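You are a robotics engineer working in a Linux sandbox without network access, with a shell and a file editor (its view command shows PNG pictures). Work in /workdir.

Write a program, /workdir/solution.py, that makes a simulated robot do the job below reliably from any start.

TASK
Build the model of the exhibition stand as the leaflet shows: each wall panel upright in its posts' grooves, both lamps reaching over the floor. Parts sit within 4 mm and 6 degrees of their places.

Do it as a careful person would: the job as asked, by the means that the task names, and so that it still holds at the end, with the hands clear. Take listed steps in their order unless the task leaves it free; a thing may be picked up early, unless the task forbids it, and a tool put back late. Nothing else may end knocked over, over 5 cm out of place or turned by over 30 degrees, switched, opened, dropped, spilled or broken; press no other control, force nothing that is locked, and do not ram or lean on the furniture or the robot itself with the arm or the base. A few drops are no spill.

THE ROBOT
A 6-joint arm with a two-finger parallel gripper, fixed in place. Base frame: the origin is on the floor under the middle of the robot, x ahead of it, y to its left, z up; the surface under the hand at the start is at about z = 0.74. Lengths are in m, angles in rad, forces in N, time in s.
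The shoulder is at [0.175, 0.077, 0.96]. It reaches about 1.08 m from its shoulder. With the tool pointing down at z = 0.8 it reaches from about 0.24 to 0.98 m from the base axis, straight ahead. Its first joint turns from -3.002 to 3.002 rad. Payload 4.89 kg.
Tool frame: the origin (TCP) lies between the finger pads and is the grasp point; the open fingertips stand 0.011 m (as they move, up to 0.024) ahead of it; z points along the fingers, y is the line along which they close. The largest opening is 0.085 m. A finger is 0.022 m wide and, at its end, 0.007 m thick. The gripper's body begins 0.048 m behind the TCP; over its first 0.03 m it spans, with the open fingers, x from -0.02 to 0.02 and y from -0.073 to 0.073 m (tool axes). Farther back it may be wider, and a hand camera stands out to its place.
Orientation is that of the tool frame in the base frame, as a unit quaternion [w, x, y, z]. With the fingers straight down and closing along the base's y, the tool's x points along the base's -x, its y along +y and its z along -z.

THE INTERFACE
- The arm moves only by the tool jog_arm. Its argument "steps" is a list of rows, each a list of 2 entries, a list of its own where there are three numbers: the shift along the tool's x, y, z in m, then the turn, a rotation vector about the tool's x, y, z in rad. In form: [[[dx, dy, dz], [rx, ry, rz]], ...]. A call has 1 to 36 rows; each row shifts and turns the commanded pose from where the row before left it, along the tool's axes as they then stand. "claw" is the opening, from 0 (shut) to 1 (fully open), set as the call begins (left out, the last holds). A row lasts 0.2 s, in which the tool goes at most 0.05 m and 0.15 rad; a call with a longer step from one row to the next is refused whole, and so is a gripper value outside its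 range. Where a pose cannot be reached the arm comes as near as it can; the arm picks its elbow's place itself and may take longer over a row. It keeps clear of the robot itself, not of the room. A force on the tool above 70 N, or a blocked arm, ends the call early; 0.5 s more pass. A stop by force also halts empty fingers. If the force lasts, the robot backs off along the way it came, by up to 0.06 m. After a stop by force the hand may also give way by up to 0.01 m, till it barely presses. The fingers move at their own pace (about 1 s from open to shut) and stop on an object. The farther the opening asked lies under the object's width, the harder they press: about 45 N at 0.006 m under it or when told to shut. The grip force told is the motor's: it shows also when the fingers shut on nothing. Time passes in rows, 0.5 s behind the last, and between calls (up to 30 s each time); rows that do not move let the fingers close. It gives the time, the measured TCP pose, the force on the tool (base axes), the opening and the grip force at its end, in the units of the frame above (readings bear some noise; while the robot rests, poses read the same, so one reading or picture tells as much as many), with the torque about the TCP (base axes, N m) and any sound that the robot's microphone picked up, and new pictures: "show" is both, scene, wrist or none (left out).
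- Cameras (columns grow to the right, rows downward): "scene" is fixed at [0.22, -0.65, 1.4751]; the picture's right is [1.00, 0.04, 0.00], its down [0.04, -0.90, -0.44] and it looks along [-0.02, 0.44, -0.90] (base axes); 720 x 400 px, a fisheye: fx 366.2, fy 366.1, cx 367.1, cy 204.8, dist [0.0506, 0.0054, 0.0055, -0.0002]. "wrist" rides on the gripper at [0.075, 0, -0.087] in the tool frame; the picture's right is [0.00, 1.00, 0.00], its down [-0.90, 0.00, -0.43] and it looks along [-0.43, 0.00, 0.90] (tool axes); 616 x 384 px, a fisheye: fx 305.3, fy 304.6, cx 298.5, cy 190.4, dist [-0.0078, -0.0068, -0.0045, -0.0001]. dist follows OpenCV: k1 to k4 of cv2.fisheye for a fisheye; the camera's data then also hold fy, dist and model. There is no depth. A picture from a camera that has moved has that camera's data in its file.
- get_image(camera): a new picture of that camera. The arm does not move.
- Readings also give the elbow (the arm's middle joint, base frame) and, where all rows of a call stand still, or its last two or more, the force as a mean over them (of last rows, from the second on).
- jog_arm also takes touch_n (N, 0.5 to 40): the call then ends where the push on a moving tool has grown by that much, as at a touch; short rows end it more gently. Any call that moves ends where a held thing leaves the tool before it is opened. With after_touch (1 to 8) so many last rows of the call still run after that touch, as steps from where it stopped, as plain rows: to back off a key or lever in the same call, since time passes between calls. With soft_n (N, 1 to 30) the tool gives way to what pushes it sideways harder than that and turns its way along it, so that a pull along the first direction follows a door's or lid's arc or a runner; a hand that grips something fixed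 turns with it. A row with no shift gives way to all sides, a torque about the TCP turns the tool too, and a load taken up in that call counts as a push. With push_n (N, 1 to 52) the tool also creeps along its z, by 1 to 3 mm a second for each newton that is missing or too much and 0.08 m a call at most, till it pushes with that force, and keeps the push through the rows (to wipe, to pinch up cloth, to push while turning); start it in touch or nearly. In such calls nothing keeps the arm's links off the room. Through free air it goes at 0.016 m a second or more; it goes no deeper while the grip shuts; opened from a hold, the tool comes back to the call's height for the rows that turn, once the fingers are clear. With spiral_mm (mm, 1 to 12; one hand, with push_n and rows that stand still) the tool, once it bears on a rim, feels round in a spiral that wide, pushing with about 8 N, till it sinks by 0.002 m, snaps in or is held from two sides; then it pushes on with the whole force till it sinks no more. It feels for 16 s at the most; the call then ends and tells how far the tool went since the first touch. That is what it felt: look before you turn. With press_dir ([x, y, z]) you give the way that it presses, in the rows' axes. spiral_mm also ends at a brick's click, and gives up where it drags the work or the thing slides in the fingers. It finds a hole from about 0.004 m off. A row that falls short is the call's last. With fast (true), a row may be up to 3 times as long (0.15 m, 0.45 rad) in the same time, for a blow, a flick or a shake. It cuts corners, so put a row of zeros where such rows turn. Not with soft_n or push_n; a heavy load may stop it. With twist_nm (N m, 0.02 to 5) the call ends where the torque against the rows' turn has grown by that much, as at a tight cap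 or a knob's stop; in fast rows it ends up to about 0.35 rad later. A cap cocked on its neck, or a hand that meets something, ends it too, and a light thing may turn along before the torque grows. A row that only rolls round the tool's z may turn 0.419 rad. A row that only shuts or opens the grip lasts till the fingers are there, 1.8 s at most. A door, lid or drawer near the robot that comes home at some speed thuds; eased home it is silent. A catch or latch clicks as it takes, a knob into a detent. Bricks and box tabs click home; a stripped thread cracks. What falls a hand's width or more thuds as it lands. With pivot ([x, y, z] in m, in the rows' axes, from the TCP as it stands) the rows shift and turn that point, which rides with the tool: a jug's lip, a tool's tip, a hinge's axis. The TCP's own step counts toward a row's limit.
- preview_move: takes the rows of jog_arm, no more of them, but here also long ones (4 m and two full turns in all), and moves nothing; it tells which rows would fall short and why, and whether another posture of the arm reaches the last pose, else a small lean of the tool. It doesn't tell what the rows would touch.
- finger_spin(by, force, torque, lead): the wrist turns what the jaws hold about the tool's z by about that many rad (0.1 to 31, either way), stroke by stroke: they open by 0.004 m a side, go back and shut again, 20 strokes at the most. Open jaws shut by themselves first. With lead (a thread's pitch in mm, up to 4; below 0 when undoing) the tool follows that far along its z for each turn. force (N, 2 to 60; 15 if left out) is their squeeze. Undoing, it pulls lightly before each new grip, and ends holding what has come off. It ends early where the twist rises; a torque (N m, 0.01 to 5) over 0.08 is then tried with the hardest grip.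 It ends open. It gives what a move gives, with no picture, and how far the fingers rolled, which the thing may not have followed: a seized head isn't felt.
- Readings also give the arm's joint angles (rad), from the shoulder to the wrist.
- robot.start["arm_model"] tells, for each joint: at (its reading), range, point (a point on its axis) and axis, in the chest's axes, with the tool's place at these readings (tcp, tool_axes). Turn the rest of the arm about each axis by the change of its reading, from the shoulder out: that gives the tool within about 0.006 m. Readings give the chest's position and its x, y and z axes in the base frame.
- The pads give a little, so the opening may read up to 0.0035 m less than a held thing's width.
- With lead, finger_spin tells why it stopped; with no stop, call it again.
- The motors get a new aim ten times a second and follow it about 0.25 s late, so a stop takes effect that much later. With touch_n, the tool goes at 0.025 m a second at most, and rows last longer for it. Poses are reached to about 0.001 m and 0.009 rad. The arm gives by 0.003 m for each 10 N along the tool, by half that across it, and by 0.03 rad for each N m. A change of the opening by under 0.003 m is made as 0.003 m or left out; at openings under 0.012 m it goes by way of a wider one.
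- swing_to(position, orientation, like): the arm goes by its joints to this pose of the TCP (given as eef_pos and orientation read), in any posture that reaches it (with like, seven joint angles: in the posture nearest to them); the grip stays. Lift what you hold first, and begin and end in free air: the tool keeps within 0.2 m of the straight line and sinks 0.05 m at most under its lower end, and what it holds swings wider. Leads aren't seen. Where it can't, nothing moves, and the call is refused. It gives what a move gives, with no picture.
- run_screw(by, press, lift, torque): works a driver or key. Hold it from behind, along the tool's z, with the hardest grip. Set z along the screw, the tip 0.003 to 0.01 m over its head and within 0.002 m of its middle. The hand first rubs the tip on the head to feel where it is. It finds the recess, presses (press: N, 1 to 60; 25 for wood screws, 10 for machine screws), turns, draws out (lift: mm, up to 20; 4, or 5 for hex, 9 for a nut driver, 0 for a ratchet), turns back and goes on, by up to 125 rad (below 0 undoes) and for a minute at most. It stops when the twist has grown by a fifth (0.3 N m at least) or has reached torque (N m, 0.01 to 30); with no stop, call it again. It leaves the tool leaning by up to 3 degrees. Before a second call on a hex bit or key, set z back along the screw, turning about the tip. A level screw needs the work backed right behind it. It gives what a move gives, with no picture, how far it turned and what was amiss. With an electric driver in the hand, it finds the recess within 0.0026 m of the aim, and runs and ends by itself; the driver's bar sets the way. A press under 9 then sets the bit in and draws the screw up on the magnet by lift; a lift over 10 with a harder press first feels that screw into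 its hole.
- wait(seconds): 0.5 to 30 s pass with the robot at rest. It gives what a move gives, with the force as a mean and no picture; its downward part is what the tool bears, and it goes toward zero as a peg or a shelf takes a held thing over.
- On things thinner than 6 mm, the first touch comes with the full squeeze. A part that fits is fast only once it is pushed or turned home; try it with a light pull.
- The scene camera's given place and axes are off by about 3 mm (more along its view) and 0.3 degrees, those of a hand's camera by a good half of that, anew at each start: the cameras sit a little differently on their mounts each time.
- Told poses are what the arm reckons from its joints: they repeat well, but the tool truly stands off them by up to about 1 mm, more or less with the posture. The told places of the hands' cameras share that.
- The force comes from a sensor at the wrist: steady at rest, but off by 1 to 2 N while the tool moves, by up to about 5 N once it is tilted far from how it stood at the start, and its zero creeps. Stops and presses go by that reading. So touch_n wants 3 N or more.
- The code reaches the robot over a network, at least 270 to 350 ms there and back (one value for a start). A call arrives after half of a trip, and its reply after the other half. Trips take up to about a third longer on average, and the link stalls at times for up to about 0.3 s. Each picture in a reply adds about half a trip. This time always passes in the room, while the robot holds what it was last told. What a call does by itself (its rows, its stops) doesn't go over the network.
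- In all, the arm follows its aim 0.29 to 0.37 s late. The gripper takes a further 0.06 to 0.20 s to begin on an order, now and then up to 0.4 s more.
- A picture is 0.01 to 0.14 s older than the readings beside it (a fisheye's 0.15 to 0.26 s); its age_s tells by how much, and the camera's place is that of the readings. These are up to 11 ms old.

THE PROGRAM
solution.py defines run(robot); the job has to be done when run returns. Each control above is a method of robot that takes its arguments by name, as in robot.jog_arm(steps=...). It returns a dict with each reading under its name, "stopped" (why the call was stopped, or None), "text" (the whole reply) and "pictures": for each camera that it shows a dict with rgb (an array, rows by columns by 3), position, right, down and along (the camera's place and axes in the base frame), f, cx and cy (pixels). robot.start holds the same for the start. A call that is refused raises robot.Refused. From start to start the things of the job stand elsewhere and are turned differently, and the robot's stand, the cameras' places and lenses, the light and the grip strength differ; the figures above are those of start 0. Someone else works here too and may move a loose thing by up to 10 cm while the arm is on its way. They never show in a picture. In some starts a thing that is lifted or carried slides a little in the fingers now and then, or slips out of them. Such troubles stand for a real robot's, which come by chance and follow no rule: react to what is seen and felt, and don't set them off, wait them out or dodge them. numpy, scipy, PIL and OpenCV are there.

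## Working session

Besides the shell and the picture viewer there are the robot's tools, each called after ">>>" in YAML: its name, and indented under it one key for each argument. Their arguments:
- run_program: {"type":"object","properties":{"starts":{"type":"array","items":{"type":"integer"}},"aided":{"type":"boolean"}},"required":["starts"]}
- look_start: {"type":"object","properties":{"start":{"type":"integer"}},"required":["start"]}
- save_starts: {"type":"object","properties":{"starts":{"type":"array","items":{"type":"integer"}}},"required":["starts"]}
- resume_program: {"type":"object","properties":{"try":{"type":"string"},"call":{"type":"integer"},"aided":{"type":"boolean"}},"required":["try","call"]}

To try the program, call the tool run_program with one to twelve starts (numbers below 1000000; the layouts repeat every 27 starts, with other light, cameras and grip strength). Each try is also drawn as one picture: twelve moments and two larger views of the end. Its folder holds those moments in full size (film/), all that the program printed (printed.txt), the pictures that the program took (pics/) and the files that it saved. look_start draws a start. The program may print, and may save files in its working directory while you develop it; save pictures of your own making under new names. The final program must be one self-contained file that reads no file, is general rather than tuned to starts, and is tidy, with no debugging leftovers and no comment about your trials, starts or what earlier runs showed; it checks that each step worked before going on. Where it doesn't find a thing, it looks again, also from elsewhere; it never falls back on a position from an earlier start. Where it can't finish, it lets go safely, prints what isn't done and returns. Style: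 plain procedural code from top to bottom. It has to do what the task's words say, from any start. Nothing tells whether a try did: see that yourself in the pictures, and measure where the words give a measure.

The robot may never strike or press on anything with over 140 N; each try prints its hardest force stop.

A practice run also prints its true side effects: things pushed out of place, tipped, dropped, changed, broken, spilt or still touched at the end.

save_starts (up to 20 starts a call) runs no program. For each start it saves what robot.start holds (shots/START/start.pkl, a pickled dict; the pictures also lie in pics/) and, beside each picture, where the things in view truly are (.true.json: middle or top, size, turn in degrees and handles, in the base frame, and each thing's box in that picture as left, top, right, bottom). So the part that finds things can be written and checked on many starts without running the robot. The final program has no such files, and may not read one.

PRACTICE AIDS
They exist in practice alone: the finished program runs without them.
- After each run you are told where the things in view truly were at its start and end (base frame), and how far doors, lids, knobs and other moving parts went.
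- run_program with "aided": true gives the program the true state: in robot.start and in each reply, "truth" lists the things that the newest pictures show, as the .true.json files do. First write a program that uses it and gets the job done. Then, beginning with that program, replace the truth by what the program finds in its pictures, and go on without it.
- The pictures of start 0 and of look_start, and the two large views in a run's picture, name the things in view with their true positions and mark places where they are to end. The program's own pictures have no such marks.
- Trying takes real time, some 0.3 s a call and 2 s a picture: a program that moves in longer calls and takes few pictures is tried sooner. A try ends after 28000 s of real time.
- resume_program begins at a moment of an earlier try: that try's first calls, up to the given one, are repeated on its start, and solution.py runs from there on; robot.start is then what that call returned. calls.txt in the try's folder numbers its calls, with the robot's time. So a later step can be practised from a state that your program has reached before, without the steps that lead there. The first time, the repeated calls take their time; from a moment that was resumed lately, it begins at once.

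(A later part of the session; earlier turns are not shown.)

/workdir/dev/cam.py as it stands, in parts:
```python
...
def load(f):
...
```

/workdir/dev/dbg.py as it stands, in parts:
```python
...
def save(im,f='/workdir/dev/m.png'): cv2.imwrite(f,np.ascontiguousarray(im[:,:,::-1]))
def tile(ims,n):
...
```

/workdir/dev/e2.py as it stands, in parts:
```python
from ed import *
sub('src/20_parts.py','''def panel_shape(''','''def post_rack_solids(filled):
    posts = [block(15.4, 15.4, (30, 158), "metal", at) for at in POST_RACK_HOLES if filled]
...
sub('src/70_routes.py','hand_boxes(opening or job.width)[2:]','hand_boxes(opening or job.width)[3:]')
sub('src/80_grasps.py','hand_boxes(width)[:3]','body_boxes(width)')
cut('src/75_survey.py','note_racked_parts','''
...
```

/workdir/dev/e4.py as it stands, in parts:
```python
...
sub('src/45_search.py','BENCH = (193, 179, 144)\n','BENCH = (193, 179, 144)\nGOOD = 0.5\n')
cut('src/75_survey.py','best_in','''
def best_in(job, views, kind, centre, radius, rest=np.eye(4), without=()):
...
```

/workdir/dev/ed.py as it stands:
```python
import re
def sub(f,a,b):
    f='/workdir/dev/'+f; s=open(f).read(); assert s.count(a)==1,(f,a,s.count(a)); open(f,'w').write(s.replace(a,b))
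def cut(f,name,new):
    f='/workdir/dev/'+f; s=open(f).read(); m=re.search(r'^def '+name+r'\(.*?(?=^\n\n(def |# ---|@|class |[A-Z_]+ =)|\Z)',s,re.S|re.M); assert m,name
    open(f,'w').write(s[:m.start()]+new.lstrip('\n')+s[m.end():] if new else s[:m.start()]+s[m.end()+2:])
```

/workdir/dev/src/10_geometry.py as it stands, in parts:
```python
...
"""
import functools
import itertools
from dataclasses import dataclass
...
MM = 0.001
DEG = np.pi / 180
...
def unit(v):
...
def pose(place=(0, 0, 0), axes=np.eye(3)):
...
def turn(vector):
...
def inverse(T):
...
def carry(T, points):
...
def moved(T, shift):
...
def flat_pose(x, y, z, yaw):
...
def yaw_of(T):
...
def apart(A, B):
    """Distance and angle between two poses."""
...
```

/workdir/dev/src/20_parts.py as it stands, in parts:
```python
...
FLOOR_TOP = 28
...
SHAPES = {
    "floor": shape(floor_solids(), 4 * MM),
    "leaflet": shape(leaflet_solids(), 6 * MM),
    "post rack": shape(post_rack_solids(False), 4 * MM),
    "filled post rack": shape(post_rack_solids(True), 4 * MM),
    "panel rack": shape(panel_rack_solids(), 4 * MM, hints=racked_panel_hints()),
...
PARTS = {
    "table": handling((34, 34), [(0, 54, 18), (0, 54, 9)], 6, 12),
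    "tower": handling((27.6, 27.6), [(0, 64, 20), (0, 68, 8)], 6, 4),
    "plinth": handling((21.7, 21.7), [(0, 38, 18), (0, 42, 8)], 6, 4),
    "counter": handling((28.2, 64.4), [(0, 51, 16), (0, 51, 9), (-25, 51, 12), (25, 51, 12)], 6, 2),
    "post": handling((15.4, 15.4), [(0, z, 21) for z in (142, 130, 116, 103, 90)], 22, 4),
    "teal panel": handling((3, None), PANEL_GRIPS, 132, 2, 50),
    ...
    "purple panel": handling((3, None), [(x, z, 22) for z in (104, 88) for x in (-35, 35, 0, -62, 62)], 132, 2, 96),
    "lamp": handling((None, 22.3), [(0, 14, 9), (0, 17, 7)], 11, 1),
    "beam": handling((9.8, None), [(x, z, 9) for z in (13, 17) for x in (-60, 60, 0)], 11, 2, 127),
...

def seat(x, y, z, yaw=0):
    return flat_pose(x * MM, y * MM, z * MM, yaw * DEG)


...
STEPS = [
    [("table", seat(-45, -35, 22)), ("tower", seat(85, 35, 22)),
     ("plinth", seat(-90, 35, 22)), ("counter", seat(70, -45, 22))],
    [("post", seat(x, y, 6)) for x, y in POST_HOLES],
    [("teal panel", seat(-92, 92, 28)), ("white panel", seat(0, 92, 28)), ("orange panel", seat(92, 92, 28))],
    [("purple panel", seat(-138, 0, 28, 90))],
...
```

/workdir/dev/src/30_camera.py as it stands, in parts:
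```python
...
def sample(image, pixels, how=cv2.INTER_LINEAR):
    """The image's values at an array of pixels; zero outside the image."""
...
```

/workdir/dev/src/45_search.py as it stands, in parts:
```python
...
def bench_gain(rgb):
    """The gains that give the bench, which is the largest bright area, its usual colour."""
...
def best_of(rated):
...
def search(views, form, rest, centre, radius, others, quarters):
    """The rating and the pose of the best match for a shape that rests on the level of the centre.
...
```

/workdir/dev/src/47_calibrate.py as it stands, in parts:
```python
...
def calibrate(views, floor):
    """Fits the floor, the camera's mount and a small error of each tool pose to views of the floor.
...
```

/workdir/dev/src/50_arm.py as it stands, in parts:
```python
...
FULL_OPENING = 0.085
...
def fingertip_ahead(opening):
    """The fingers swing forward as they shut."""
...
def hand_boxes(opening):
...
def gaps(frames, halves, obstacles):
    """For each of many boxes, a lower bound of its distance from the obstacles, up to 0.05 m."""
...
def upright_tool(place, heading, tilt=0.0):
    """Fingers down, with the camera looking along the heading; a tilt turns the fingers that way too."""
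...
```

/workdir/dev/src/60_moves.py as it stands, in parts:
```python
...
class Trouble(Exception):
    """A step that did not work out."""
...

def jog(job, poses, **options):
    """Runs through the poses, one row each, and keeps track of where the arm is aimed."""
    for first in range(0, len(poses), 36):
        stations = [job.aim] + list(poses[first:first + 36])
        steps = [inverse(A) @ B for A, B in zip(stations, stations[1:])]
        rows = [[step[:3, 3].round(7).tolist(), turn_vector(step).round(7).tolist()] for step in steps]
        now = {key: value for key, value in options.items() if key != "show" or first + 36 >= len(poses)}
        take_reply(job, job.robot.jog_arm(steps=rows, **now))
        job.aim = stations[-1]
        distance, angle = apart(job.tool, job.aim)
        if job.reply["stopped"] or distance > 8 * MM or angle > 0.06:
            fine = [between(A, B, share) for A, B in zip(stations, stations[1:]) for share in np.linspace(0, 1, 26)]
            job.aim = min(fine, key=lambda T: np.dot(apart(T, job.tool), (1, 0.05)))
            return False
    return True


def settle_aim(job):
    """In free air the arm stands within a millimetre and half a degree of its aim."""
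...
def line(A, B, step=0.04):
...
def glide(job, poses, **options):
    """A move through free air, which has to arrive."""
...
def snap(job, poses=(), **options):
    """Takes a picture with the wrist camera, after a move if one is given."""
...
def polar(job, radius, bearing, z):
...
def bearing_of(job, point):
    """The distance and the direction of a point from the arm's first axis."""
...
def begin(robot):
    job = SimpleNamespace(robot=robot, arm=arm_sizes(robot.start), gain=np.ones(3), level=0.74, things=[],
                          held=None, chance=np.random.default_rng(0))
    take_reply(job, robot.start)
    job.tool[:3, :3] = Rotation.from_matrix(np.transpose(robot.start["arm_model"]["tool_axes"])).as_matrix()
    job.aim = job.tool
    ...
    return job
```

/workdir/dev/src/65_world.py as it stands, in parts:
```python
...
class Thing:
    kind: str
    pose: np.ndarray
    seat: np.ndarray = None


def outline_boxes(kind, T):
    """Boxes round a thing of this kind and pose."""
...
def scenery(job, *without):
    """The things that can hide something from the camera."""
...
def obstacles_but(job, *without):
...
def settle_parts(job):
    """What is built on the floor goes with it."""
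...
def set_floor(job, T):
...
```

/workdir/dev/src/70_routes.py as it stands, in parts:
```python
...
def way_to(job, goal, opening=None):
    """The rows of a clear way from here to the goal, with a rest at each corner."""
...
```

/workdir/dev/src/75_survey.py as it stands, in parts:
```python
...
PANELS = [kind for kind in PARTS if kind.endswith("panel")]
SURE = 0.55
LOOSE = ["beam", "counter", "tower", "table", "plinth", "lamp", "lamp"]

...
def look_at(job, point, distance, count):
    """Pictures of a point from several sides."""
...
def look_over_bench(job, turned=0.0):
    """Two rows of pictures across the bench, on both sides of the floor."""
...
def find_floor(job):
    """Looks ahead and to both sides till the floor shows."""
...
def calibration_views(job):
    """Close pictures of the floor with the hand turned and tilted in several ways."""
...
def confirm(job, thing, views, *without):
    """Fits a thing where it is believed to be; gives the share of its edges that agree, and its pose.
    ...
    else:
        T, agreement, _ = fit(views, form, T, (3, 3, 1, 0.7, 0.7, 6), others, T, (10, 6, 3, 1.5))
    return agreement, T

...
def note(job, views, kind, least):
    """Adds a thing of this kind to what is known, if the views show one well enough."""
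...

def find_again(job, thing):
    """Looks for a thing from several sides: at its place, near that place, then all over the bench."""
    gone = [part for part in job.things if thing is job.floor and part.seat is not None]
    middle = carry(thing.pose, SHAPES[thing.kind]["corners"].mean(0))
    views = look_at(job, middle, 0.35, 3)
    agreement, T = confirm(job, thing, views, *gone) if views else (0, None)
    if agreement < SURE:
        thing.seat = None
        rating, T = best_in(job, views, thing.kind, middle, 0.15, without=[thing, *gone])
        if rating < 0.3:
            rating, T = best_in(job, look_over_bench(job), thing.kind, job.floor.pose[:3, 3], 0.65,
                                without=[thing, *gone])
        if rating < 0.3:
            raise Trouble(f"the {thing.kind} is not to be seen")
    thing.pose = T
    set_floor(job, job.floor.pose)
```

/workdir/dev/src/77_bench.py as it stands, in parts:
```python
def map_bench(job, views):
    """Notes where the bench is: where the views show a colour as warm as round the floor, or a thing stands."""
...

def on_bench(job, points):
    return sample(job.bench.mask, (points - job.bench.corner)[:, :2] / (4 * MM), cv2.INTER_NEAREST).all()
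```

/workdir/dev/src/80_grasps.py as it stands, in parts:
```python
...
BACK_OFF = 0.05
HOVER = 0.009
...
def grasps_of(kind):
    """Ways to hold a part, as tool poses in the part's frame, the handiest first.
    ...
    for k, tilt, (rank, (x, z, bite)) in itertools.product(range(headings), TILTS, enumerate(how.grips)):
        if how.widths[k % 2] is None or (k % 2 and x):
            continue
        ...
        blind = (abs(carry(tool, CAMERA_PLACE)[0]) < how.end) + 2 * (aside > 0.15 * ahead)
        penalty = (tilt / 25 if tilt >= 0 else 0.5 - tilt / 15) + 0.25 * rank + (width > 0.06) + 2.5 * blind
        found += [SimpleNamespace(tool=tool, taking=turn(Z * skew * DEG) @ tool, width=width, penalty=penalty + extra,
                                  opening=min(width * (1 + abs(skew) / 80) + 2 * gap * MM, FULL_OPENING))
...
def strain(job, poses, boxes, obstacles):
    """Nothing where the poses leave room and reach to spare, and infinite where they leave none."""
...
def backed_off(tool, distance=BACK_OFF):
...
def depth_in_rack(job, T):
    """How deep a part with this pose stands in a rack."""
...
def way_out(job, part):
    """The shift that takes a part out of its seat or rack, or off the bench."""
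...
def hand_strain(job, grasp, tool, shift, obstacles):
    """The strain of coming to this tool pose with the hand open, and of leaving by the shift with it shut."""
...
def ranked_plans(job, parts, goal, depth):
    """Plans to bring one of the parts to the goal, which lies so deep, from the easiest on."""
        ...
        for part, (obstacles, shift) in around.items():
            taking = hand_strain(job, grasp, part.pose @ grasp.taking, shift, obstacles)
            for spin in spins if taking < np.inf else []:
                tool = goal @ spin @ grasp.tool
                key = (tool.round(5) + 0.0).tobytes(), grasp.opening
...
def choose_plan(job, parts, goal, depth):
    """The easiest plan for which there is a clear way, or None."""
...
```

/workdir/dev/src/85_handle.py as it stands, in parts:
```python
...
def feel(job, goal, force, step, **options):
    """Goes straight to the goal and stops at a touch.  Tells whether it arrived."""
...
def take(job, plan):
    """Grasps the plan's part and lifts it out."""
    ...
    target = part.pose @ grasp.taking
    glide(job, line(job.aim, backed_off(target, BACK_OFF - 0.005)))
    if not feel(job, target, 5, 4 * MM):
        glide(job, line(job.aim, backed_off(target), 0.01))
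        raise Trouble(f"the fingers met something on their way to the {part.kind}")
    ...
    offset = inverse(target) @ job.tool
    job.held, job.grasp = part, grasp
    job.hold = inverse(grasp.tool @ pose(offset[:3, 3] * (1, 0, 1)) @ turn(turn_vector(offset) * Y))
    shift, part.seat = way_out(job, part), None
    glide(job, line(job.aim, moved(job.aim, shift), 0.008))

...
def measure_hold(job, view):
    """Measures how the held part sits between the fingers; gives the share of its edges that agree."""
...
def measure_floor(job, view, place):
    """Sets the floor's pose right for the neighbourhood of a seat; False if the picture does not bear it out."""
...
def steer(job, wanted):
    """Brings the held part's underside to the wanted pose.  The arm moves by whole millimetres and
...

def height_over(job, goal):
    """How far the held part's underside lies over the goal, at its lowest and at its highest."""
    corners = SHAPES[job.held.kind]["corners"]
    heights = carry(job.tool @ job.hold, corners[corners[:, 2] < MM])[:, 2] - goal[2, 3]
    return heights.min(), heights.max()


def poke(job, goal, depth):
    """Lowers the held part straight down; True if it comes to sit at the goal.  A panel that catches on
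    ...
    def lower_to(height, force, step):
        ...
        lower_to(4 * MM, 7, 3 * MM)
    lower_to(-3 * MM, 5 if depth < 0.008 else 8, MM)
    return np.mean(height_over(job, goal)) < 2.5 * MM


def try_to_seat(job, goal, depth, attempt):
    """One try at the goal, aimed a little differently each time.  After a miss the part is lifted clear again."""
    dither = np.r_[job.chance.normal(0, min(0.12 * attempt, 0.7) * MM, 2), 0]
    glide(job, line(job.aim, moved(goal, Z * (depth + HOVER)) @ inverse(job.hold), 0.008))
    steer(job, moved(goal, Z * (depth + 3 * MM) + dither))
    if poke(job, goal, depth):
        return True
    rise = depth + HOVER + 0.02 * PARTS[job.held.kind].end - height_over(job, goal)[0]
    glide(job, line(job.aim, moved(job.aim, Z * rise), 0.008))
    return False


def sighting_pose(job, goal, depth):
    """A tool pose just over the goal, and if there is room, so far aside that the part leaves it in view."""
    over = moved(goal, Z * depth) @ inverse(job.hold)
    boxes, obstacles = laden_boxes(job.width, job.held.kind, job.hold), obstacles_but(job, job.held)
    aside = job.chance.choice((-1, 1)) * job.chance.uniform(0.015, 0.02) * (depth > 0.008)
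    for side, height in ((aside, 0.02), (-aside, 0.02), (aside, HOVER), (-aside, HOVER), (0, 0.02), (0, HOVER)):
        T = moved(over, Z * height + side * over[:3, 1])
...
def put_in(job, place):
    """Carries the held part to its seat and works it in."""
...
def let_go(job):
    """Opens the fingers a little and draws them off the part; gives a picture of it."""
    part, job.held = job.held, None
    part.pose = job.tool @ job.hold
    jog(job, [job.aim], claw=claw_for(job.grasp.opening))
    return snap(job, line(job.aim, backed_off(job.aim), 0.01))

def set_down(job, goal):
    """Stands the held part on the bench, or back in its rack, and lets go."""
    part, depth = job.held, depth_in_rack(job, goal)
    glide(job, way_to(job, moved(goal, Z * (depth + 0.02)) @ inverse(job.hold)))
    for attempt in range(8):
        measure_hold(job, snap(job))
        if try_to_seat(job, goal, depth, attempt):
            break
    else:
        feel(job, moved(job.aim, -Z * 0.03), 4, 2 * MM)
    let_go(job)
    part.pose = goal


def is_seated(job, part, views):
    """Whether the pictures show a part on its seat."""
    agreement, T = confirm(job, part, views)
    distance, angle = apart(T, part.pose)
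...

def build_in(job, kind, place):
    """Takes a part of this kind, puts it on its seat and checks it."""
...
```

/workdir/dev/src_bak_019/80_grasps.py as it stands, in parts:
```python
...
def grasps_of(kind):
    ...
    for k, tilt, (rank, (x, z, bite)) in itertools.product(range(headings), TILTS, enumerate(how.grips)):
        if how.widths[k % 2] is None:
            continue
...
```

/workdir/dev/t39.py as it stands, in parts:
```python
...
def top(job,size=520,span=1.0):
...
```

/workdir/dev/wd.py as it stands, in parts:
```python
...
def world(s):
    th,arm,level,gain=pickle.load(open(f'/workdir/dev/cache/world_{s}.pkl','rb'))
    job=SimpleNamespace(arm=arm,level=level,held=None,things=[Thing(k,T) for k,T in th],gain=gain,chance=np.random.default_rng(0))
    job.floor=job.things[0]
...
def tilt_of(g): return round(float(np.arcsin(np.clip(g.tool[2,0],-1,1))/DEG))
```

View /workdir/dev/m.png

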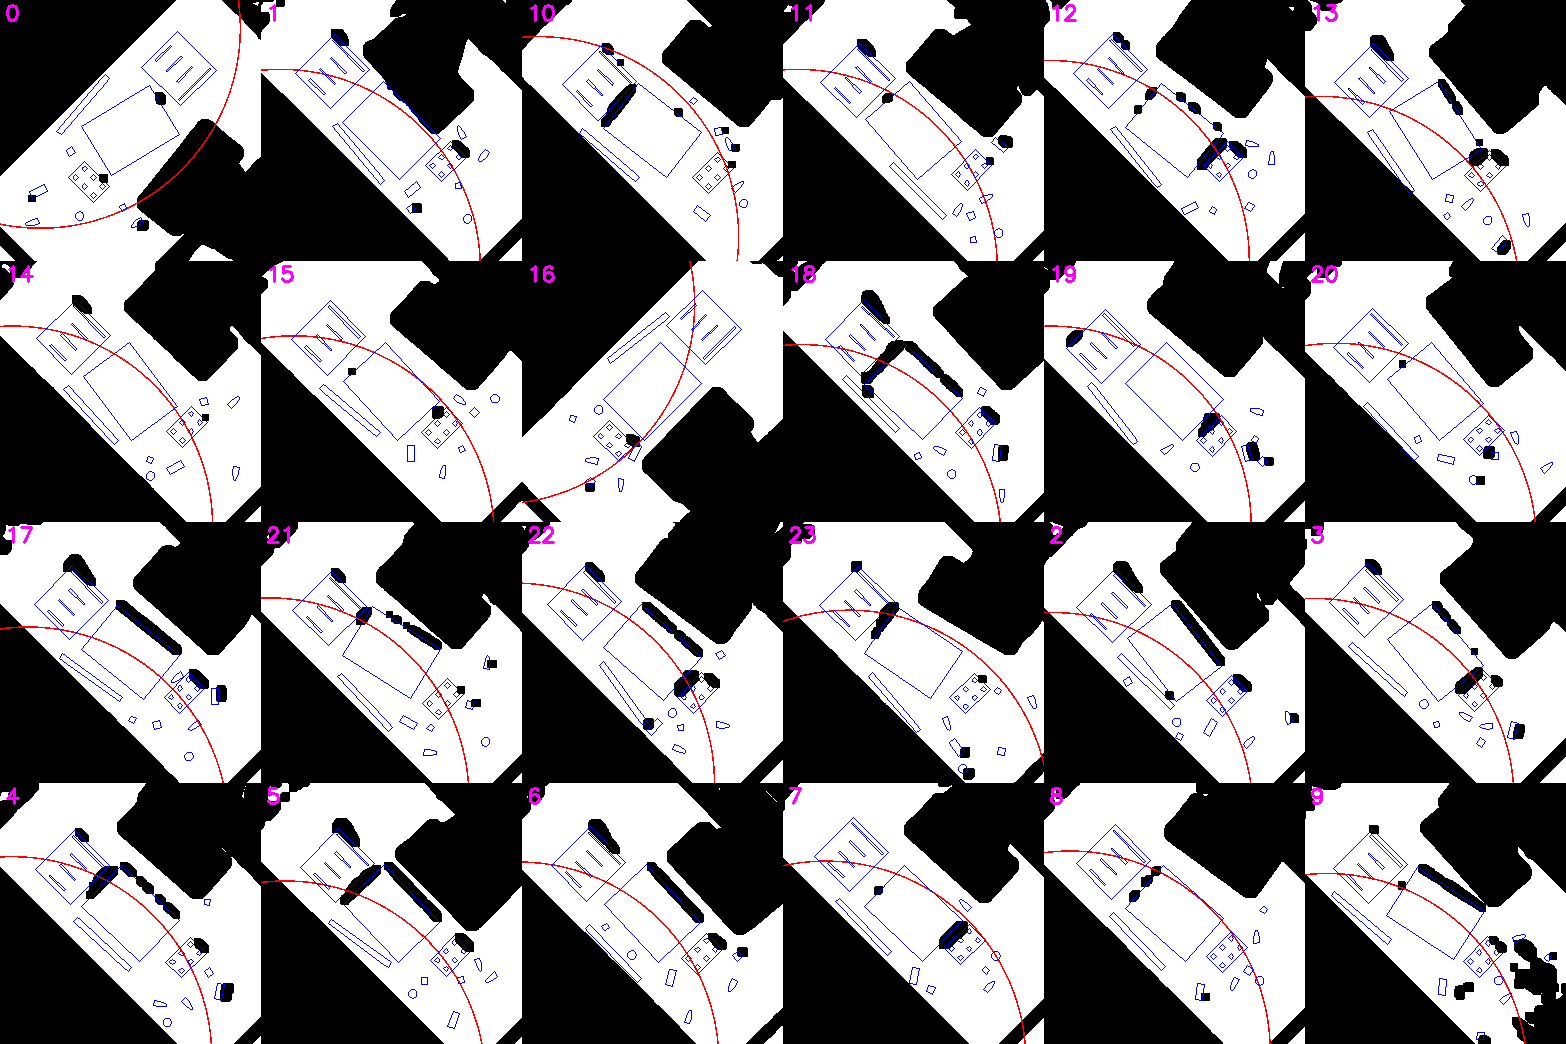

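```bash
cd /workdir/dev; cp -r src src_bak_022; cat > e1.py <<'EOF'
from ed import *
import os
f='src/10_geometry.py'
sub(f,'import functools\n','import copy\nimport functools\n')

f='src/20_parts.py'
sub(f,'[(0, 64, 20), (0, 68, 8)]','[(0, 64, 20), (0, 68, 8), (0, 55, 5)]')
sub(f,'[(0, 38, 18), (0, 42, 8)]','[(0, 38, 18), (0, 42, 8), (0, 33, 2)]')
sub(f,'''(28.2, 64.4), [(0, 51, 16), (0, 51, 9), (-25, 51, 12), (25, 51, 12)]''','''(28.2, 64.4), [(0, 51, 16), (0, 51, 9), (0, 47, 4)]''')
sub(f,'[(0, z, 21) for z in (142, 130, 116, 103, 90)]','[(0, z, 21) for z in (142, 130, 116, 103, 90)] + [(0, 90, 0)]')
sub(f,'[(0, 14, 9), (0, 17, 7)]','[(0, 14, 9), (0, 17, 7), (0, 11, 2)]')
sub(f,'''

def seat(x, y, z, yaw=0):''','''

def rests_of(kind):
    """The ways in which a part can rest on a level: upright, or on one of its sides."""
    corners, rests = SHAPES[kind]["corners"], [np.eye(4)]
    planes = ConvexHull(corners).equations
    middle = np.r_[0, 0, corners[:, 2].max() / 2]
    for way in (Y, X, -X)[:{1: 3, 2: 2}.get(PARTS[kind].turns, 1)]:
        down = planes[np.argmin(planes[:, :3] @ way / (planes @ np.r_[middle, 1])), :3]
        T = turn(unit(np.cross(Z, down)) * np.arccos(-down[2])) @ pose(-middle)
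        rests.append(moved(T, -Z * carry(T, corners)[:, 2].min()))
    return rests


def seat(x, y, z, yaw=0):''')

f='src/80_grasps.py'
sub(f,'if how.widths[k % 2] is None or (k % 2 and x):','if how.widths[k % 2] is None:')
sub(f,'''            taking = hand_strain(job, grasp, part.pose @ grasp.taking, shift, obstacles)
''','''            taking = hand_strain(job, grasp, part.pose @ grasp.taking, shift, obstacles)
            taking += 2 * sum(np.less(apart(part.pose @ grasp.taking, T), (0.04, 0.3)).all() for T in job.bad_grasps)
''')

f='src/60_moves.py'
sub(f,'''        job.aim = stations[-1]
        distance, angle = apart(job.tool, job.aim)
        if job.reply["stopped"] or distance > 8 * MM or angle > 0.06:
''','''        job.aim = stations[-1]
        distance, angle = apart(job.tool, job.aim)
        arrived = not job.reply["stopped"] and distance < 8 * MM and angle < 0.06
        if not arrived:
''')
sub(f,'''(1, 0.05)))
            return False
''','''(1, 0.05)))
        if job.held and not has_hold(job):
            raise Trouble(f"the {job.held.kind} slipped out of the fingers")
        if not arrived:
            return False
''')
sub(f,'''def jog(job, poses, **options):''','''def has_hold(job):
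    return job.width > job.grasp.width / 2


def jog(job, poses, **options):''')
sub(f,'held=None, chance=np.random.default_rng(0))','held=None, floor=None, floor_drawn=False, bad_grasps=[], chance=np.random.default_rng(0))')

f='src/65_world.py'
sub(f,'''    seat: np.ndarray = None
''','''    seat: np.ndarray = None
    doubtful: bool = False
''')
open('src/65_world.py','a').write('''

def spare(job, kind):
    return [thing for thing in job.things if thing.kind == kind and thing.seat is None]


def open_tasks(job):
    """The empty seats in the leaflet's order.  Within one of its steps the far ones come first."""
    def nearness(task):
        return -bearing_of(job, (job.floor.pose @ task[1])[:3, 3])[0] if job.floor else 0

    taken = [thing.seat[:3, 3] for thing in job.things if thing.seat is not None]
    return [(kind, place) for step in STEPS for kind, place in sorted(step, key=nearness)
            if not any(np.allclose(place[:3, 3], spot) for spot in taken)]
''')

f='src/75_survey.py'
sub(f,'SURE = 0.55\n','SURE, FAINT = 0.55, 0.33\n')
cut(f,'best_in','''
def best_in(job, views, kind, centre, radius, without=(), rest=np.eye(4)):
    """The rating and the pose of the best match for a kind of thing on the bench round a centre."""
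    if not views:
        return 0, None
    quarters = {"lamp": (0, 1, 2, 3), "floor": (0, 2), "leaflet": (0, 2), "panel rack": (0, 1), "counter": (0, 1)}
    return search(views, SHAPES[kind], rest, np.r_[centre[:2], job.level], radius, scenery(job, *without),
                  quarters.get(kind, (0,)) if rest[2, 2] > 0.9 else (0, 1, 2, 3))


def best_anyhow(job, views, kind, centre, radius, without):
    """Like best_in, but a part may also lie on its side, or on the floor."""
    best = best_in(job, views, kind, centre, radius, without)
    if best[0] < GOOD and kind in PARTS:
        rests = rests_of(kind)
        for rest in rests[1:] + [moved(rest, Z * FLOOR_TOP * MM) for rest in rests]:
            best = best_of([best, best_in(job, views, kind, centre, radius, without, rest)])
    return best
''')
sub(f,'(3, 3, 1, 0.7, 0.7, 6), others, T, (10, 6, 3, 1.5))','(3, 3, 1, 0.7, 0.7, 6), others, None, (10, 6, 3, 1.5))')
cut(f,'survey','''
def missing(job):
    kinds = ["leaflet", "post rack", "panel rack"] + LOOSE
    for thing in job.things:
        if thing.kind in kinds:
            kinds.remove(thing.kind)
    return kinds


def note_missing(job, views):
    """Searches the views for all that has not been found yet, then further views taken with the hand turned."""
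    for turned, least in ((0, 0.33), (1.2, 0.29), (-1.2, 0.24)):
        more = look_over_bench(job, turned) if turned and missing(job) else []
        for kind in missing(job):
            note(job, views + more, kind, least)


def survey(job):
    """Finds the floor, sets the camera's mount right on it, and notes all else on the bench."""
    find_floor(job)
    views = look_over_bench(job)
    if not views:
        raise Trouble("the arm does not get over the bench")
    job.gain = np.median([bench_gain(view["rgb"]) for view in views], axis=0)
    for view in views:
        view["gain"] = job.gain
    rating, T = best_in(job, views, "floor", job.floor.pose[:3, 3], 0.15, [job.floor])
    if rating > 0.4:
        set_floor(job, T)
    floor, correction = calibrate(views + calibration_views(job), job.floor.pose)
    job.mount, job.level = job.mount @ correction, floor[2, 3]
    set_floor(job, floor)
    note_missing(job, views)
    map_bench(job, views)
''')
cut(f,'find_again','''
def find_again(job, thing):
    """Looks for a thing from several sides: at its place, near that place, then all over the bench."""
    thing.doubtful = True
    gone = [thing] + [part for part in job.things if thing is job.floor and part.seat is not None]
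    middle = carry(thing.pose, SHAPES[thing.kind]["corners"].mean(0))
    views = look_at(job, middle, 0.35, 3)
    agreement, T = confirm(job, thing, views, *gone) if views else (0, None)
    if agreement < SURE:
        rating, found = best_anyhow(job, views, thing.kind, middle, 0.15, gone)
        if max(rating, agreement) < FAINT:
            views = look_over_bench(job, job.chance.uniform(-1, 1))
            rating, found = best_anyhow(job, views, thing.kind, job.floor.pose[:3, 3], 0.65, gone)
        if max(rating, agreement) < FAINT:
            raise Trouble(f"the {thing.kind} is not to be seen")
        if rating > max(0.85 * agreement, FAINT):
            T, thing.seat = found, None
    thing.pose, thing.doubtful = T, False
    set_floor(job, job.floor.pose)
''')
s=open('src/77_bench.py').read(); os.remove('src/77_bench.py')
s=s.replace('''def on_bench(job, points):
    return sample(job.bench.mask, (points - job.bench.corner)[:, :2] / (4 * MM), cv2.INTER_NEAREST).all()
''','''def on_bench(job, kind, poses):
    """For each pose, whether such a thing would stand wholly on the bench."""
    corners = np.array([carry(T, SHAPES[kind]["corners"]) for T in poses])
    return sample(job.bench.mask, (corners - job.bench.corner)[..., :2] / (4 * MM), cv2.INTER_NEAREST).all(1)
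''')
sub(f,'\n\ndef missing(job):',s+'\n\ndef missing(job):')

f='src/85_handle.py'
sub(f,'''    glide(job, line(job.aim, backed_off(target, BACK_OFF - 0.005)))
''','''    job.bad_grasps.append(target)
    glide(job, line(job.aim, backed_off(target, BACK_OFF - 0.005)))
''')
sub(f,'''    if not feel(job, target, 5, 4 * MM):
''','''    part.doubtful = True
    if not feel(job, target, 5, 4 * MM):
''')
sub(f,'''    job.held, job.grasp = part, grasp
''','''    job.held, job.grasp, part.doubtful = part, grasp, False
''')
sub(f,'''    shift, part.seat = way_out(job, part), None
    glide(job, line(job.aim, moved(job.aim, shift), 0.008))''','''    glide(job, line(job.aim, moved(job.aim, way_out(job, part)), 0.008))''')
cut(f,'height_over','''
def height_over(job, goal):
    """How far the held part's underside lies over the goal, at its lowest and at its highest."""
    corners = SHAPES[job.held.kind]["corners"]
    wanted = carry(goal, corners)[:, 2]
    heights = (carry(job.tool @ job.hold, corners)[:, 2] - wanted)[wanted < wanted.min() + 2 * MM]
    return heights.min(), heights.max()
''')
sub(f,'''    lower_to(-3 * MM, 5 if depth < 0.008 else 8, MM)
    return np.mean(height_over(job, goal)) < 2.5 * MM
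''','''    lower_to(-3 * MM, 5 if depth < 0.008 else 8, MM)
    if job.held.kind == "post" and 2.5 * MM < height_over(job, goal)[1] < depth - 4 * MM:
        lower_to(-6 * MM, 18, MM)
    return np.mean(height_over(job, goal)) < 2.5 * MM
''')
cut(f,'try_to_seat','''
def try_to_seat(job, goal, depth, attempt):
    """One try at the goal, aimed a little differently each time.  After a miss the part is lifted clear again,
    unless it has wedged in its seat: then it slides home once it is let go."""
    dither = np.r_[job.chance.normal(0, min(0.12 * attempt, 0.7) * MM, 2), 0]
    glide(job, line(job.aim, moved(goal, Z * (depth + HOVER)) @ inverse(job.hold), 0.008))
    steer(job, moved(goal, Z * (depth + 3 * MM) + dither))
    if poke(job, goal, depth):
        return True
    if height_over(job, goal)[1] < depth - 4 * MM:
        glide(job, [moved(job.aim, Z * 3 * MM)])
        if not feel(job, moved(job.aim, Z * (depth - height_over(job, goal)[0])), 10, 4 * MM):
            feel(job, moved(job.aim, -Z * (height_over(job, goal)[1] + 3 * MM)), 25, MM)
            return True
    rise = depth + HOVER + 0.02 * PARTS[job.held.kind].end - height_over(job, goal)[0]
    glide(job, line(job.aim, moved(job.aim, Z * rise), 0.008))
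    return False
''')
sub(f,'''    part, job.held = job.held, None
    part.pose = job.tool @ job.hold
''','''    job.held.doubtful, job.held = True, None
''')
cut(f,'set_down','''
def set_down(job, goal):
    """Stands the held part on the bench, or back in its rack, and lets go."""
    part, depth = job.held, depth_in_rack(job, goal)
    over = moved(goal, Z * (depth + 0.02))
    glide(job, way_to(job, over @ inverse(job.hold)))
    for attempt in range(8):
        measure_hold(job, snap(job))
        if try_to_seat(job, goal, depth, attempt):
            break
    else:
        feel(job, moved(job.aim, -Z * 0.03), 4, 2 * MM)
    part.pose = goal
    agreement, T = confirm(job, part, [let_go(job)])
    if agreement > SURE:
        part.pose, part.doubtful = T, False
''')
cut(f,'is_seated','')
cut(f,'build_in','''
def build_in(job, plan, place):
    """Takes a part, puts it on its seat and checks it.  It stays doubtful unless the picture shows it there."""
    part = plan.part
    take(job, plan)
    put_in(job, place @ plan.spin)
    job.bad_grasps.pop()
    part.seat = place @ plan.spin
    settle_parts(job)
    view = let_go(job)
    measure_floor(job, view, part.seat)
    agreement, T = confirm(job, part, [view])
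    part.doubtful = agreement < SURE or not np.less(apart(T, part.pose), (3 * MM, 4 * DEG)).all()


def free_hand(job):
    """After a failed step: a part that is still held goes back to where it came from.
    One that has slipped out is looked for first where it came from, or on the seat under it."""
    part = job.held
    if has_hold(job):
        set_down(job, part.pose)
        return
    for kind, place in open_tasks(job):
        if kind == part.kind and np.linalg.norm((job.floor.pose @ place - job.tool @ job.hold)[:2, 3]) < 5 * MM:
            part.seat = place
    settle_parts(job)
    let_go(job)
''')
EOF
python3 e1.py
cat > src/87_ahead.py <<'EOF'


# ---------------------------------------------------------------- thinking ahead

HARD = 5
FLOOR_HOOKS = seat(1.7, -40.2, 22, -6.3)


def easiest(job, parts, goal, depth):
    return next(ranked_plans(job, parts, goal, depth), SimpleNamespace(part=parts[0], cost=np.inf))


def imagined(job, shift):
    """A copy of what is known, with the floor shifted."""
    later = copy.copy(job)
    later.things = [copy.copy(thing) for thing in job.things]
    later.floor = later.things[job.things.index(job.floor)]
    set_floor(later, moved(job.floor.pose, shift))
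    return later


def rehearse(later, tasks):
    """Builds on in an imagined world.  Gives each goal with its easiest plan, before the part is put there."""
    for kind, place in tasks:
        if spare(later, kind):
            goal = later.floor.pose @ place
            plan = easiest(later, spare(later, kind), goal, PARTS[kind].depth)
            yield goal, plan
            plan.part.seat, plan.part.pose = place, goal


def gaps_round(kind, poses, obstacles):
    """For each pose, the room between such a thing and the obstacles."""
    return np.min([gaps(np.array(poses) @ T, np.tile(half, (len(poses), 1)), obstacles)
                   for T, half in outline_boxes(kind, np.eye(4))], axis=0)


def in_floors_way(job, shift):
    """The things that the floor would come too near to, if it were shifted."""
    return [thing for thing in job.things if thing is not job.floor and thing.seat is None and gaps_round(
        "floor", [moved(job.floor.pose, shift), job.floor.pose], outline_boxes(thing.kind, thing.pose)
    ) @ (1, 0) < 10 * MM and np.any(shift) and thing.kind != "leaflet"]


def floor_shift(job, tasks):
    """A short shift of the bare floor towards the robot, if its far seats are hard to reach; else zero."""
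    def costs(shift):
        later = imagined(job, shift)
        later.things = [thing for thing in later.things if thing.kind not in LOOSE]
        return np.minimum([plan.cost for _, plan in rehearse(later, tasks)] + [0], 4 * HARD)

    def effort(shift):
        things = in_floors_way(job, shift)
        if any(thing.kind not in LOOSE for thing in things) or not on_bench(job, "floor", [moved(job.floor.pose, shift)]):
            return np.inf
        return costs(shift).sum() + len(things)

    none = np.zeros(3)
    if job.floor_drawn or any(thing.seat is not None for thing in job.things) or costs(none).max() < HARD:
        return none
    bearing = bearing_of(job, job.floor.pose[:3, 3])[1]
    shifts = [-length * turn(Z * (bearing + side))[:3, 0] for length in (0.03, 0.044) for side in (0, -0.35, 0.35)]
    return min([none] + shifts, key=effort)


def free_spots(job, later, part, twin):
    """Poses on the bench that are free for a part both now and later, the roomiest first."""
    places = job.chance.permutation([spot for spot in job.bench.spots if bearing_of(job, spot)[0] < 0.85])
    poses = np.array([flat_pose(*place[:2], job.level, job.chance.uniform(-np.pi, np.pi))
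                      for place in places for _ in range(12 if part.kind == "beam" else 1)])
    poses = poses[on_bench(job, part.kind, poses)]
    free = gaps_round(part.kind, poses, obstacles_but(job, part)[1:] + obstacles_but(later, twin)[1:])
    merit = free - 0.1 * np.maximum([bearing_of(job, T[:3, 3])[0] - 0.72 for T in poses], 0)
    return [poses[k] for k in np.argsort(-merit, kind="stable") if free[k] > 10 * MM]


def plan_aside(job, part, later, twin, goal, bound):
    """A plan and a spot to set a part down on, from where it will cost less than the bound to bring to its goal."""
    obstacles, shift = obstacles_but(job, part), way_out(job, part)
    if all(hand_strain(job, grasp, part.pose @ grasp.taking, shift, obstacles) == np.inf
           for grasp in grasps_of(part.kind)):
        return None
    rated = []
    for twin.pose in free_spots(job, later, part, twin)[:40]:
        cost = easiest(later, [twin], goal, PARTS[part.kind].depth).cost
        if cost < bound:
            rated.append((cost + easiest(job, [part], twin.pose, 0).cost, twin.pose))
    twin.pose = part.pose
    for cost, spot in sorted(rated, key=lambda pair: pair[0])[:5]:
        plan = choose_plan(job, [part], spot, 0) if cost < np.inf else None
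        if plan:
            return plan, spot @ plan.spin
    return None


def make_room(job, tasks, shift, in_the_way):
    """Sets aside the first part that is in the way, or that would be hard to get at when its turn comes.
    Tells whether there was one."""
    later = imagined(job, shift)
    for goal, plan in rehearse(later, tasks):
        part = job.things[later.things.index(plan.part)]
        if part in in_the_way or (part.kind in LOOSE and plan.cost > HARD):
            found = plan_aside(job, part, later, plan.part, goal, np.inf if part in in_the_way else plan.cost - 2)
            if found:
                take(job, found[0])
                set_down(job, found[1])
                job.bad_grasps.pop()
                return True
    return False


def hook_grips(job, shift):
    """Tool poses in the floor's frame with the open fingertips on the bottoms of two pockets."""
    for tilt, heading in itertools.product(np.radians((0, 20, 30)), (np.pi / 2, -np.pi / 2)):
        corner = turn(Z * heading)[:3, 0] * (14 * np.sin(tilt) - 11) * MM
        grip = FLOOR_HOOKS @ upright_tool(corner, heading, tilt) @ pose((-0.011, 0, -fingertip_ahead(FULL_OPENING)))
        poses = [moved(job.floor.pose @ grip, shift * share + Z * height) for share in (0, 1) for height in (0, 0.04)]
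        yield strain(job, poses, hand_boxes(FULL_OPENING), obstacles_but(job, job.floor)) + 4 * tilt, grip


def draw_floor(job, shift):
    """Sets the open fingers into the pockets of the table and the counter, and draws the floor by them."""
    grip = min(hook_grips(job, shift), key=lambda pair: pair[0])[1]
    for attempt in range(8):
        view = snap(job, way_to(job, moved(job.floor.pose @ grip, Z * 0.035), FULL_OPENING), claw=1)
        if not measure_floor(job, view, FLOOR_HOOKS):
            job.floor.doubtful = True
            return
        target = moved(job.floor.pose @ grip, np.r_[job.chance.normal(0, min(0.4 * attempt, 1.2) * MM, 2), 0])
        glide(job, line(job.aim, moved(target, Z * 0.012), 0.008))
        feel(job, moved(target, -Z * 3 * MM), 5, MM)
        if job.tool[2, 3] < target[2, 3] + 3 * MM:
            start = job.tool[:3, 3]
            glide(job, [moved(job.aim, Z * (job.tool[2, 3] + MM - job.aim[2, 3]))])
            job.floor_drawn = job.floor.doubtful = True
            feel(job, moved(job.aim, shift + unit(shift) * 3 * MM), 35, 4 * MM)
            jog(job, [moved(job.aim, (job.tool - job.aim)[:3, 3] * (1, 1, 0) - unit(shift) * MM)])
            set_floor(job, moved(job.floor.pose, job.tool[:3, 3] - start))
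        glide(job, line(job.aim, moved(job.aim, Z * 0.035), 0.008))
        if job.floor_drawn:
            return
    job.floor_drawn = True
    raise Trouble("the fingers do not get into the floor's pockets")
EOF
cat > src/90_run.py <<'EOF'


# ---------------------------------------------------------------- the job

def neighbours(job, part):
    """The posts and loose parts that stand close to a part, the nearest first."""
    near = [(gaps_round(part.kind, [part.pose], outline_boxes(thing.kind, thing.pose))[0], thing)
            for thing in job.things if thing is not part and thing.seat is None and thing.kind in LOOSE + ["post"]]
    return [thing for gap, thing in sorted(near, key=lambda pair: pair[0]) if gap < 0.05]


def do_next(job):
    """Does the one thing that is due: clears up after a failed step, makes room, or builds in the next part."""
    tasks, doubtful = open_tasks(job), [thing for thing in job.things if thing.doubtful]
    if job.held:
        return free_hand(job)
    if doubtful:
        return find_again(job, doubtful[0])
    kind, place = tasks[0]
    if not spare(job, kind):
        note_missing(job, look_over_bench(job, job.chance.uniform(-0.6, 0.6)))
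    if not spare(job, kind):
        raise Trouble(f"the {kind} is not to be seen")
    shift = floor_shift(job, tasks)
    if make_room(job, tasks, shift, in_floors_way(job, shift)):
        return None
    if np.any(shift):
        return draw_floor(job, shift)
    plan = choose_plan(job, spare(job, kind), job.floor.pose @ place, PARTS[kind].depth)
    if plan:
        return build_in(job, plan, place)
    if not any(make_room(job, tasks, shift, [thing]) for thing in neighbours(job, spare(job, kind)[0])):
        raise Trouble(f"there is no way to bring the {kind} to its place")
    return None


def build(job):
    """Goes on till all is built and checked, or till several tries in a row have led no further."""
    tries, fewest = 0, np.inf
    while open_tasks(job) or any(thing.doubtful for thing in job.things):
        tries, fewest = (0, len(open_tasks(job))) if len(open_tasks(job)) < fewest else (tries + 1, fewest)
        if tries > 16:
            return
        try:
            do_next(job)
        except (Trouble, job.robot.Refused) as trouble:
            print(f"Trouble: {trouble}.")


def withdraw(job):
    """Puts down what is still held and takes the hand up, clear of everything."""
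    if job.held:
        try:
            free_hand(job)
        except Trouble:
            if job.held:
                feel(job, moved(job.aim, Z * (job.level - job.aim[2, 3])), 4, 4 * MM)
                let_go(job)
    radius, bearing = bearing_of(job, (job.floor.pose if job.floor else job.aim)[:3, 3])
    glide(job, way_to(job, upright_tool(polar(job, max(radius - 0.17, 0.4), bearing, 1.15), bearing)))


def run(robot):
    job = begin(robot)
    for stage in (survey, build, withdraw):
        try:
            if stage is not build or job.bench:
                stage(job)
        except (Trouble, robot.Refused) as trouble:
            print(f"Trouble: {trouble}.")
    undone = [kind for kind, _ in open_tasks(job)] + [t.kind for t in job.things if t.doubtful and t.seat is not None]
    print("Not done: " + ", ".join(undone) + "." if undone else "The stand is built.")
EOF
sed -i 's/held=None, floor=None, floor_drawn=False, bad_grasps=\[\], chance=np.random.default_rng(0))/held=None, floor=None, bench=None, floor_drawn=False, bad_grasps=[],\n                          chance=np.random.default_rng(0))/' src/60_moves.py
python3 - <<'EOF'
import re
s=open('/workdir/dev/wd.py').read()
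s=s.replace("chance=np.random.default_rng(0))","chance=np.random.default_rng(0),bad_grasps=[],floor_drawn=False,bench=pickle.load(open(f'/workdir/dev/cache/bench_{s}.pkl','rb')))")
s+='''
LOG=[]
def _take(job,plan): job.held=plan.part; job.plan=plan; job.bad_grasps.append(np.eye(4))
def _set_down(job,goal):
    LOG.append(f'ASIDE:{job.held.kind[:4]}{job.plan.cost:.1f}'); job.held.pose=goal; job.held=None
def _build_in(job,plan,place):
    if plan.cost>3: LOG.append(f'{plan.part.kind[:3]}{plan.cost:.1f}/{tilt_of(plan.grasp)}')
    plan.part.seat=place@plan.spin; settle_parts(job)
def _draw(job,shift):
    c,g=min(hook_grips(job,shift),key=lambda p:p[0]); left=[t.kind for t in in_floors_way(job,shift)]
    LOG.append(f'DRAW{np.linalg.norm(shift)*1e3:.0f}({c:.1f}){left or ""}'); set_floor(job,moved(job.floor.pose,shift)); job.floor_drawn=True
    if hasattr(job,'hook'): job.hook(job)
dbg.take,dbg.set_down,dbg.build_in,dbg.draw_floor=_take,_set_down,_build_in,_draw
def dry(job):
    LOG.clear(); t=time.time()
    for k in range(35):
        if not open_tasks(job): break
        try: do_next(job)
        except Trouble as e: LOG.append('TROUBLE '+str(e)); break
    return ' '.join(LOG)+f' left {len(open_tasks(job))} {time.time()-t:.0f}s'
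'''
open('/workdir/dev/wd.py','w').write(s)
EOF
cat > t38.py <<'EOF'
from wd import *
from t39 import top
ims=[]
for s in map(int,sys.argv[2:]):
    job=world(s); job.hook=lambda job:ims.append(top(job))
    print(s,dry(job),flush=True)
if ims: save(tile(ims,3),sys.argv[1])
EOF
export OMP_NUM_THREADS=1; (timeout 570 python3 t38.py m1.png 2 5 6 16 > o1.txt 2>&1 &  timeout 570 python3 t38.py m2.png 13 17 14 21 > o2.txt 2>&1; wait); cat o1.txt o2.txt
```

```text
2 ASIDE:beam1.0 DRAW44(0.0) TROUBLE there is no way to bring the lamp to its place left 2 72s
5 ASIDE:beam0.9 DRAW44(0.0) lam3.1/-15 left 0 65s
6 ASIDE:plin0.2 ASIDE:towe5.3 ASIDE:tabl0.1 DRAW44(0.0) left 0 116s
16 ASIDE:post1.7 left 0 29s
13 pos3.4/-52 left 0 50s
17 ASIDE:beam0.9 DRAW44(0.0) tea4.0/-20 TROUBLE there is no way to bring the purple panel to its place left 4 108s
14 ASIDE:lamp4.7 tow4.1/-5 lam3.5/-15 left 0 42s
21 ASIDE:lamp9.0 left 0 45s
```

```bash
cd /workdir/dev; cat > e1.py <<'EOF'
from ed import *
f='src/80_grasps.py'
sub(f,'''        penalty = (tilt / 25 if tilt >= 0 else 0.5 - tilt / 15) + 0.25 * rank + (width > 0.06) + 2.5 * blind
''','''        penalty = (tilt / 25 if tilt >= 0 else 0.5 - tilt / 15) + 0.25 * rank + 2.5 * blind
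        penalty += (width > 0.06) + 3 * (bite < 6)
''')
EOF
python3 e1.py; cat > t42.py <<'EOF'
from wd import *
from t39 import top
ims=[]
def why(job):
    kind,place=open_tasks(job)[0]; goal=job.floor.pose@place; depth=PARTS[kind].depth
    for part in spare(job,kind):
        obs=obstacles_but(job,part); sh=way_out(job,part)
        pick=[g for g in grasps_of(kind) if hand_strain(job,g,part.pose@g.taking,sh,obs)<np.inf]
        put=[g for g in grasps_of(kind) if any(hand_strain(job,g,goal@turn(Z*2*np.pi*k/PARTS[kind].turns)@g.tool,Z*(depth+HOVER),obs)<np.inf for k in range(PARTS[kind].turns))]
        d=lambda G:sorted({(round(yaw_of(g.tool)/DEG),tilt_of(g),round(g.tool[0,3]*20)*50) for g in G})
        print(kind,'r',np.round(bearing_of(job,part.pose[:3,3])[0],3),np.round(bearing_of(job,goal[:3,3])[0],3),'\n pick',d(pick),'\n put',d(put),'\n both',sum(any(g is h for h in put) for g in pick))
if __name__=='__main__':
  for s in map(int,sys.argv[1:]):
    job=world(s); print(s,dry(job)); why(job); ims.append(top(job,span=1.2))
  save(tile(ims,2))
EOF
export OMP_NUM_THREADS=1; python3 t42.py 2 17
```

```text
2 ASIDE:beam1.0 DRAW44(0.0) TROUBLE there is no way to bring the lamp to its place left 2 48s
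lamp r 1.015 0.844 
 pick [] 
 put [(-90, -60, 0), (-90, -52, 0), (-90, -45, 0), (-90, -37, 0), (-90, -30, 0), (-90, -25, 0), (-90, -20, 0), (-90, -15, 0), (-90, -10, 0), (-90, -5, 0), (-90, 0, 0), (-90, 5, 0)] 
 both 0
17 ASIDE:beam0.9 DRAW44(0.0) tea4.0/-20 TROUBLE there is no way to bring the purple panel to its place left 4 74s
purple panel r 0.991 0.797 
 pick [(0, 22, -50), (0, 30, -50), (0, 45, 0)] 
 put [(0, -37, 50), (0, -30, 0), (0, -30, 50), (0, -25, -50), (0, -25, 0), (0, -25, 50), (0, -20, -50), (0, -20, 0), (0, -20, 50), (0, -15, -50), (0, -15, 0), (0, -15, 50), (0, -10, -50), (0, -10, 0), (0, -10, 50), (0, -5, -50), (0, -5, 0), (0, -5, 50), (0, 0, -50), (0, 0, 0), (0, 0, 50), (0, 5, -50), (0, 5, 0), (0, 5, 50), (0, 10, 0), (0, 10, 50), (0, 15, 0), (0, 15, 50), (0, 22, 50), (180, -37, -50), (180, -30, -50), (180, -30, 0), (180, -25, -50), (180, -25, 0), (180, -25, 50), (180, -20, -50), (180, -20, 0), (180, -20, 50), (180, -15, -50), (180, -15, 0), (180, -15, 50), (180, -10, -50), (180, -10, 0), (180, -10, 50), (180, -5, -50), (180, -5, 0), (180, -5, 50), (180, 0, -50), (180, 0, 0), (180, 0, 50), (180, 5, -50), (180, 5, 0), (180, 5, 50), (180, 10, -50), (180, 10, 0), (180, 15, -50), (180, 15, 0), (180, 22, -50)] 
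 both 0
```

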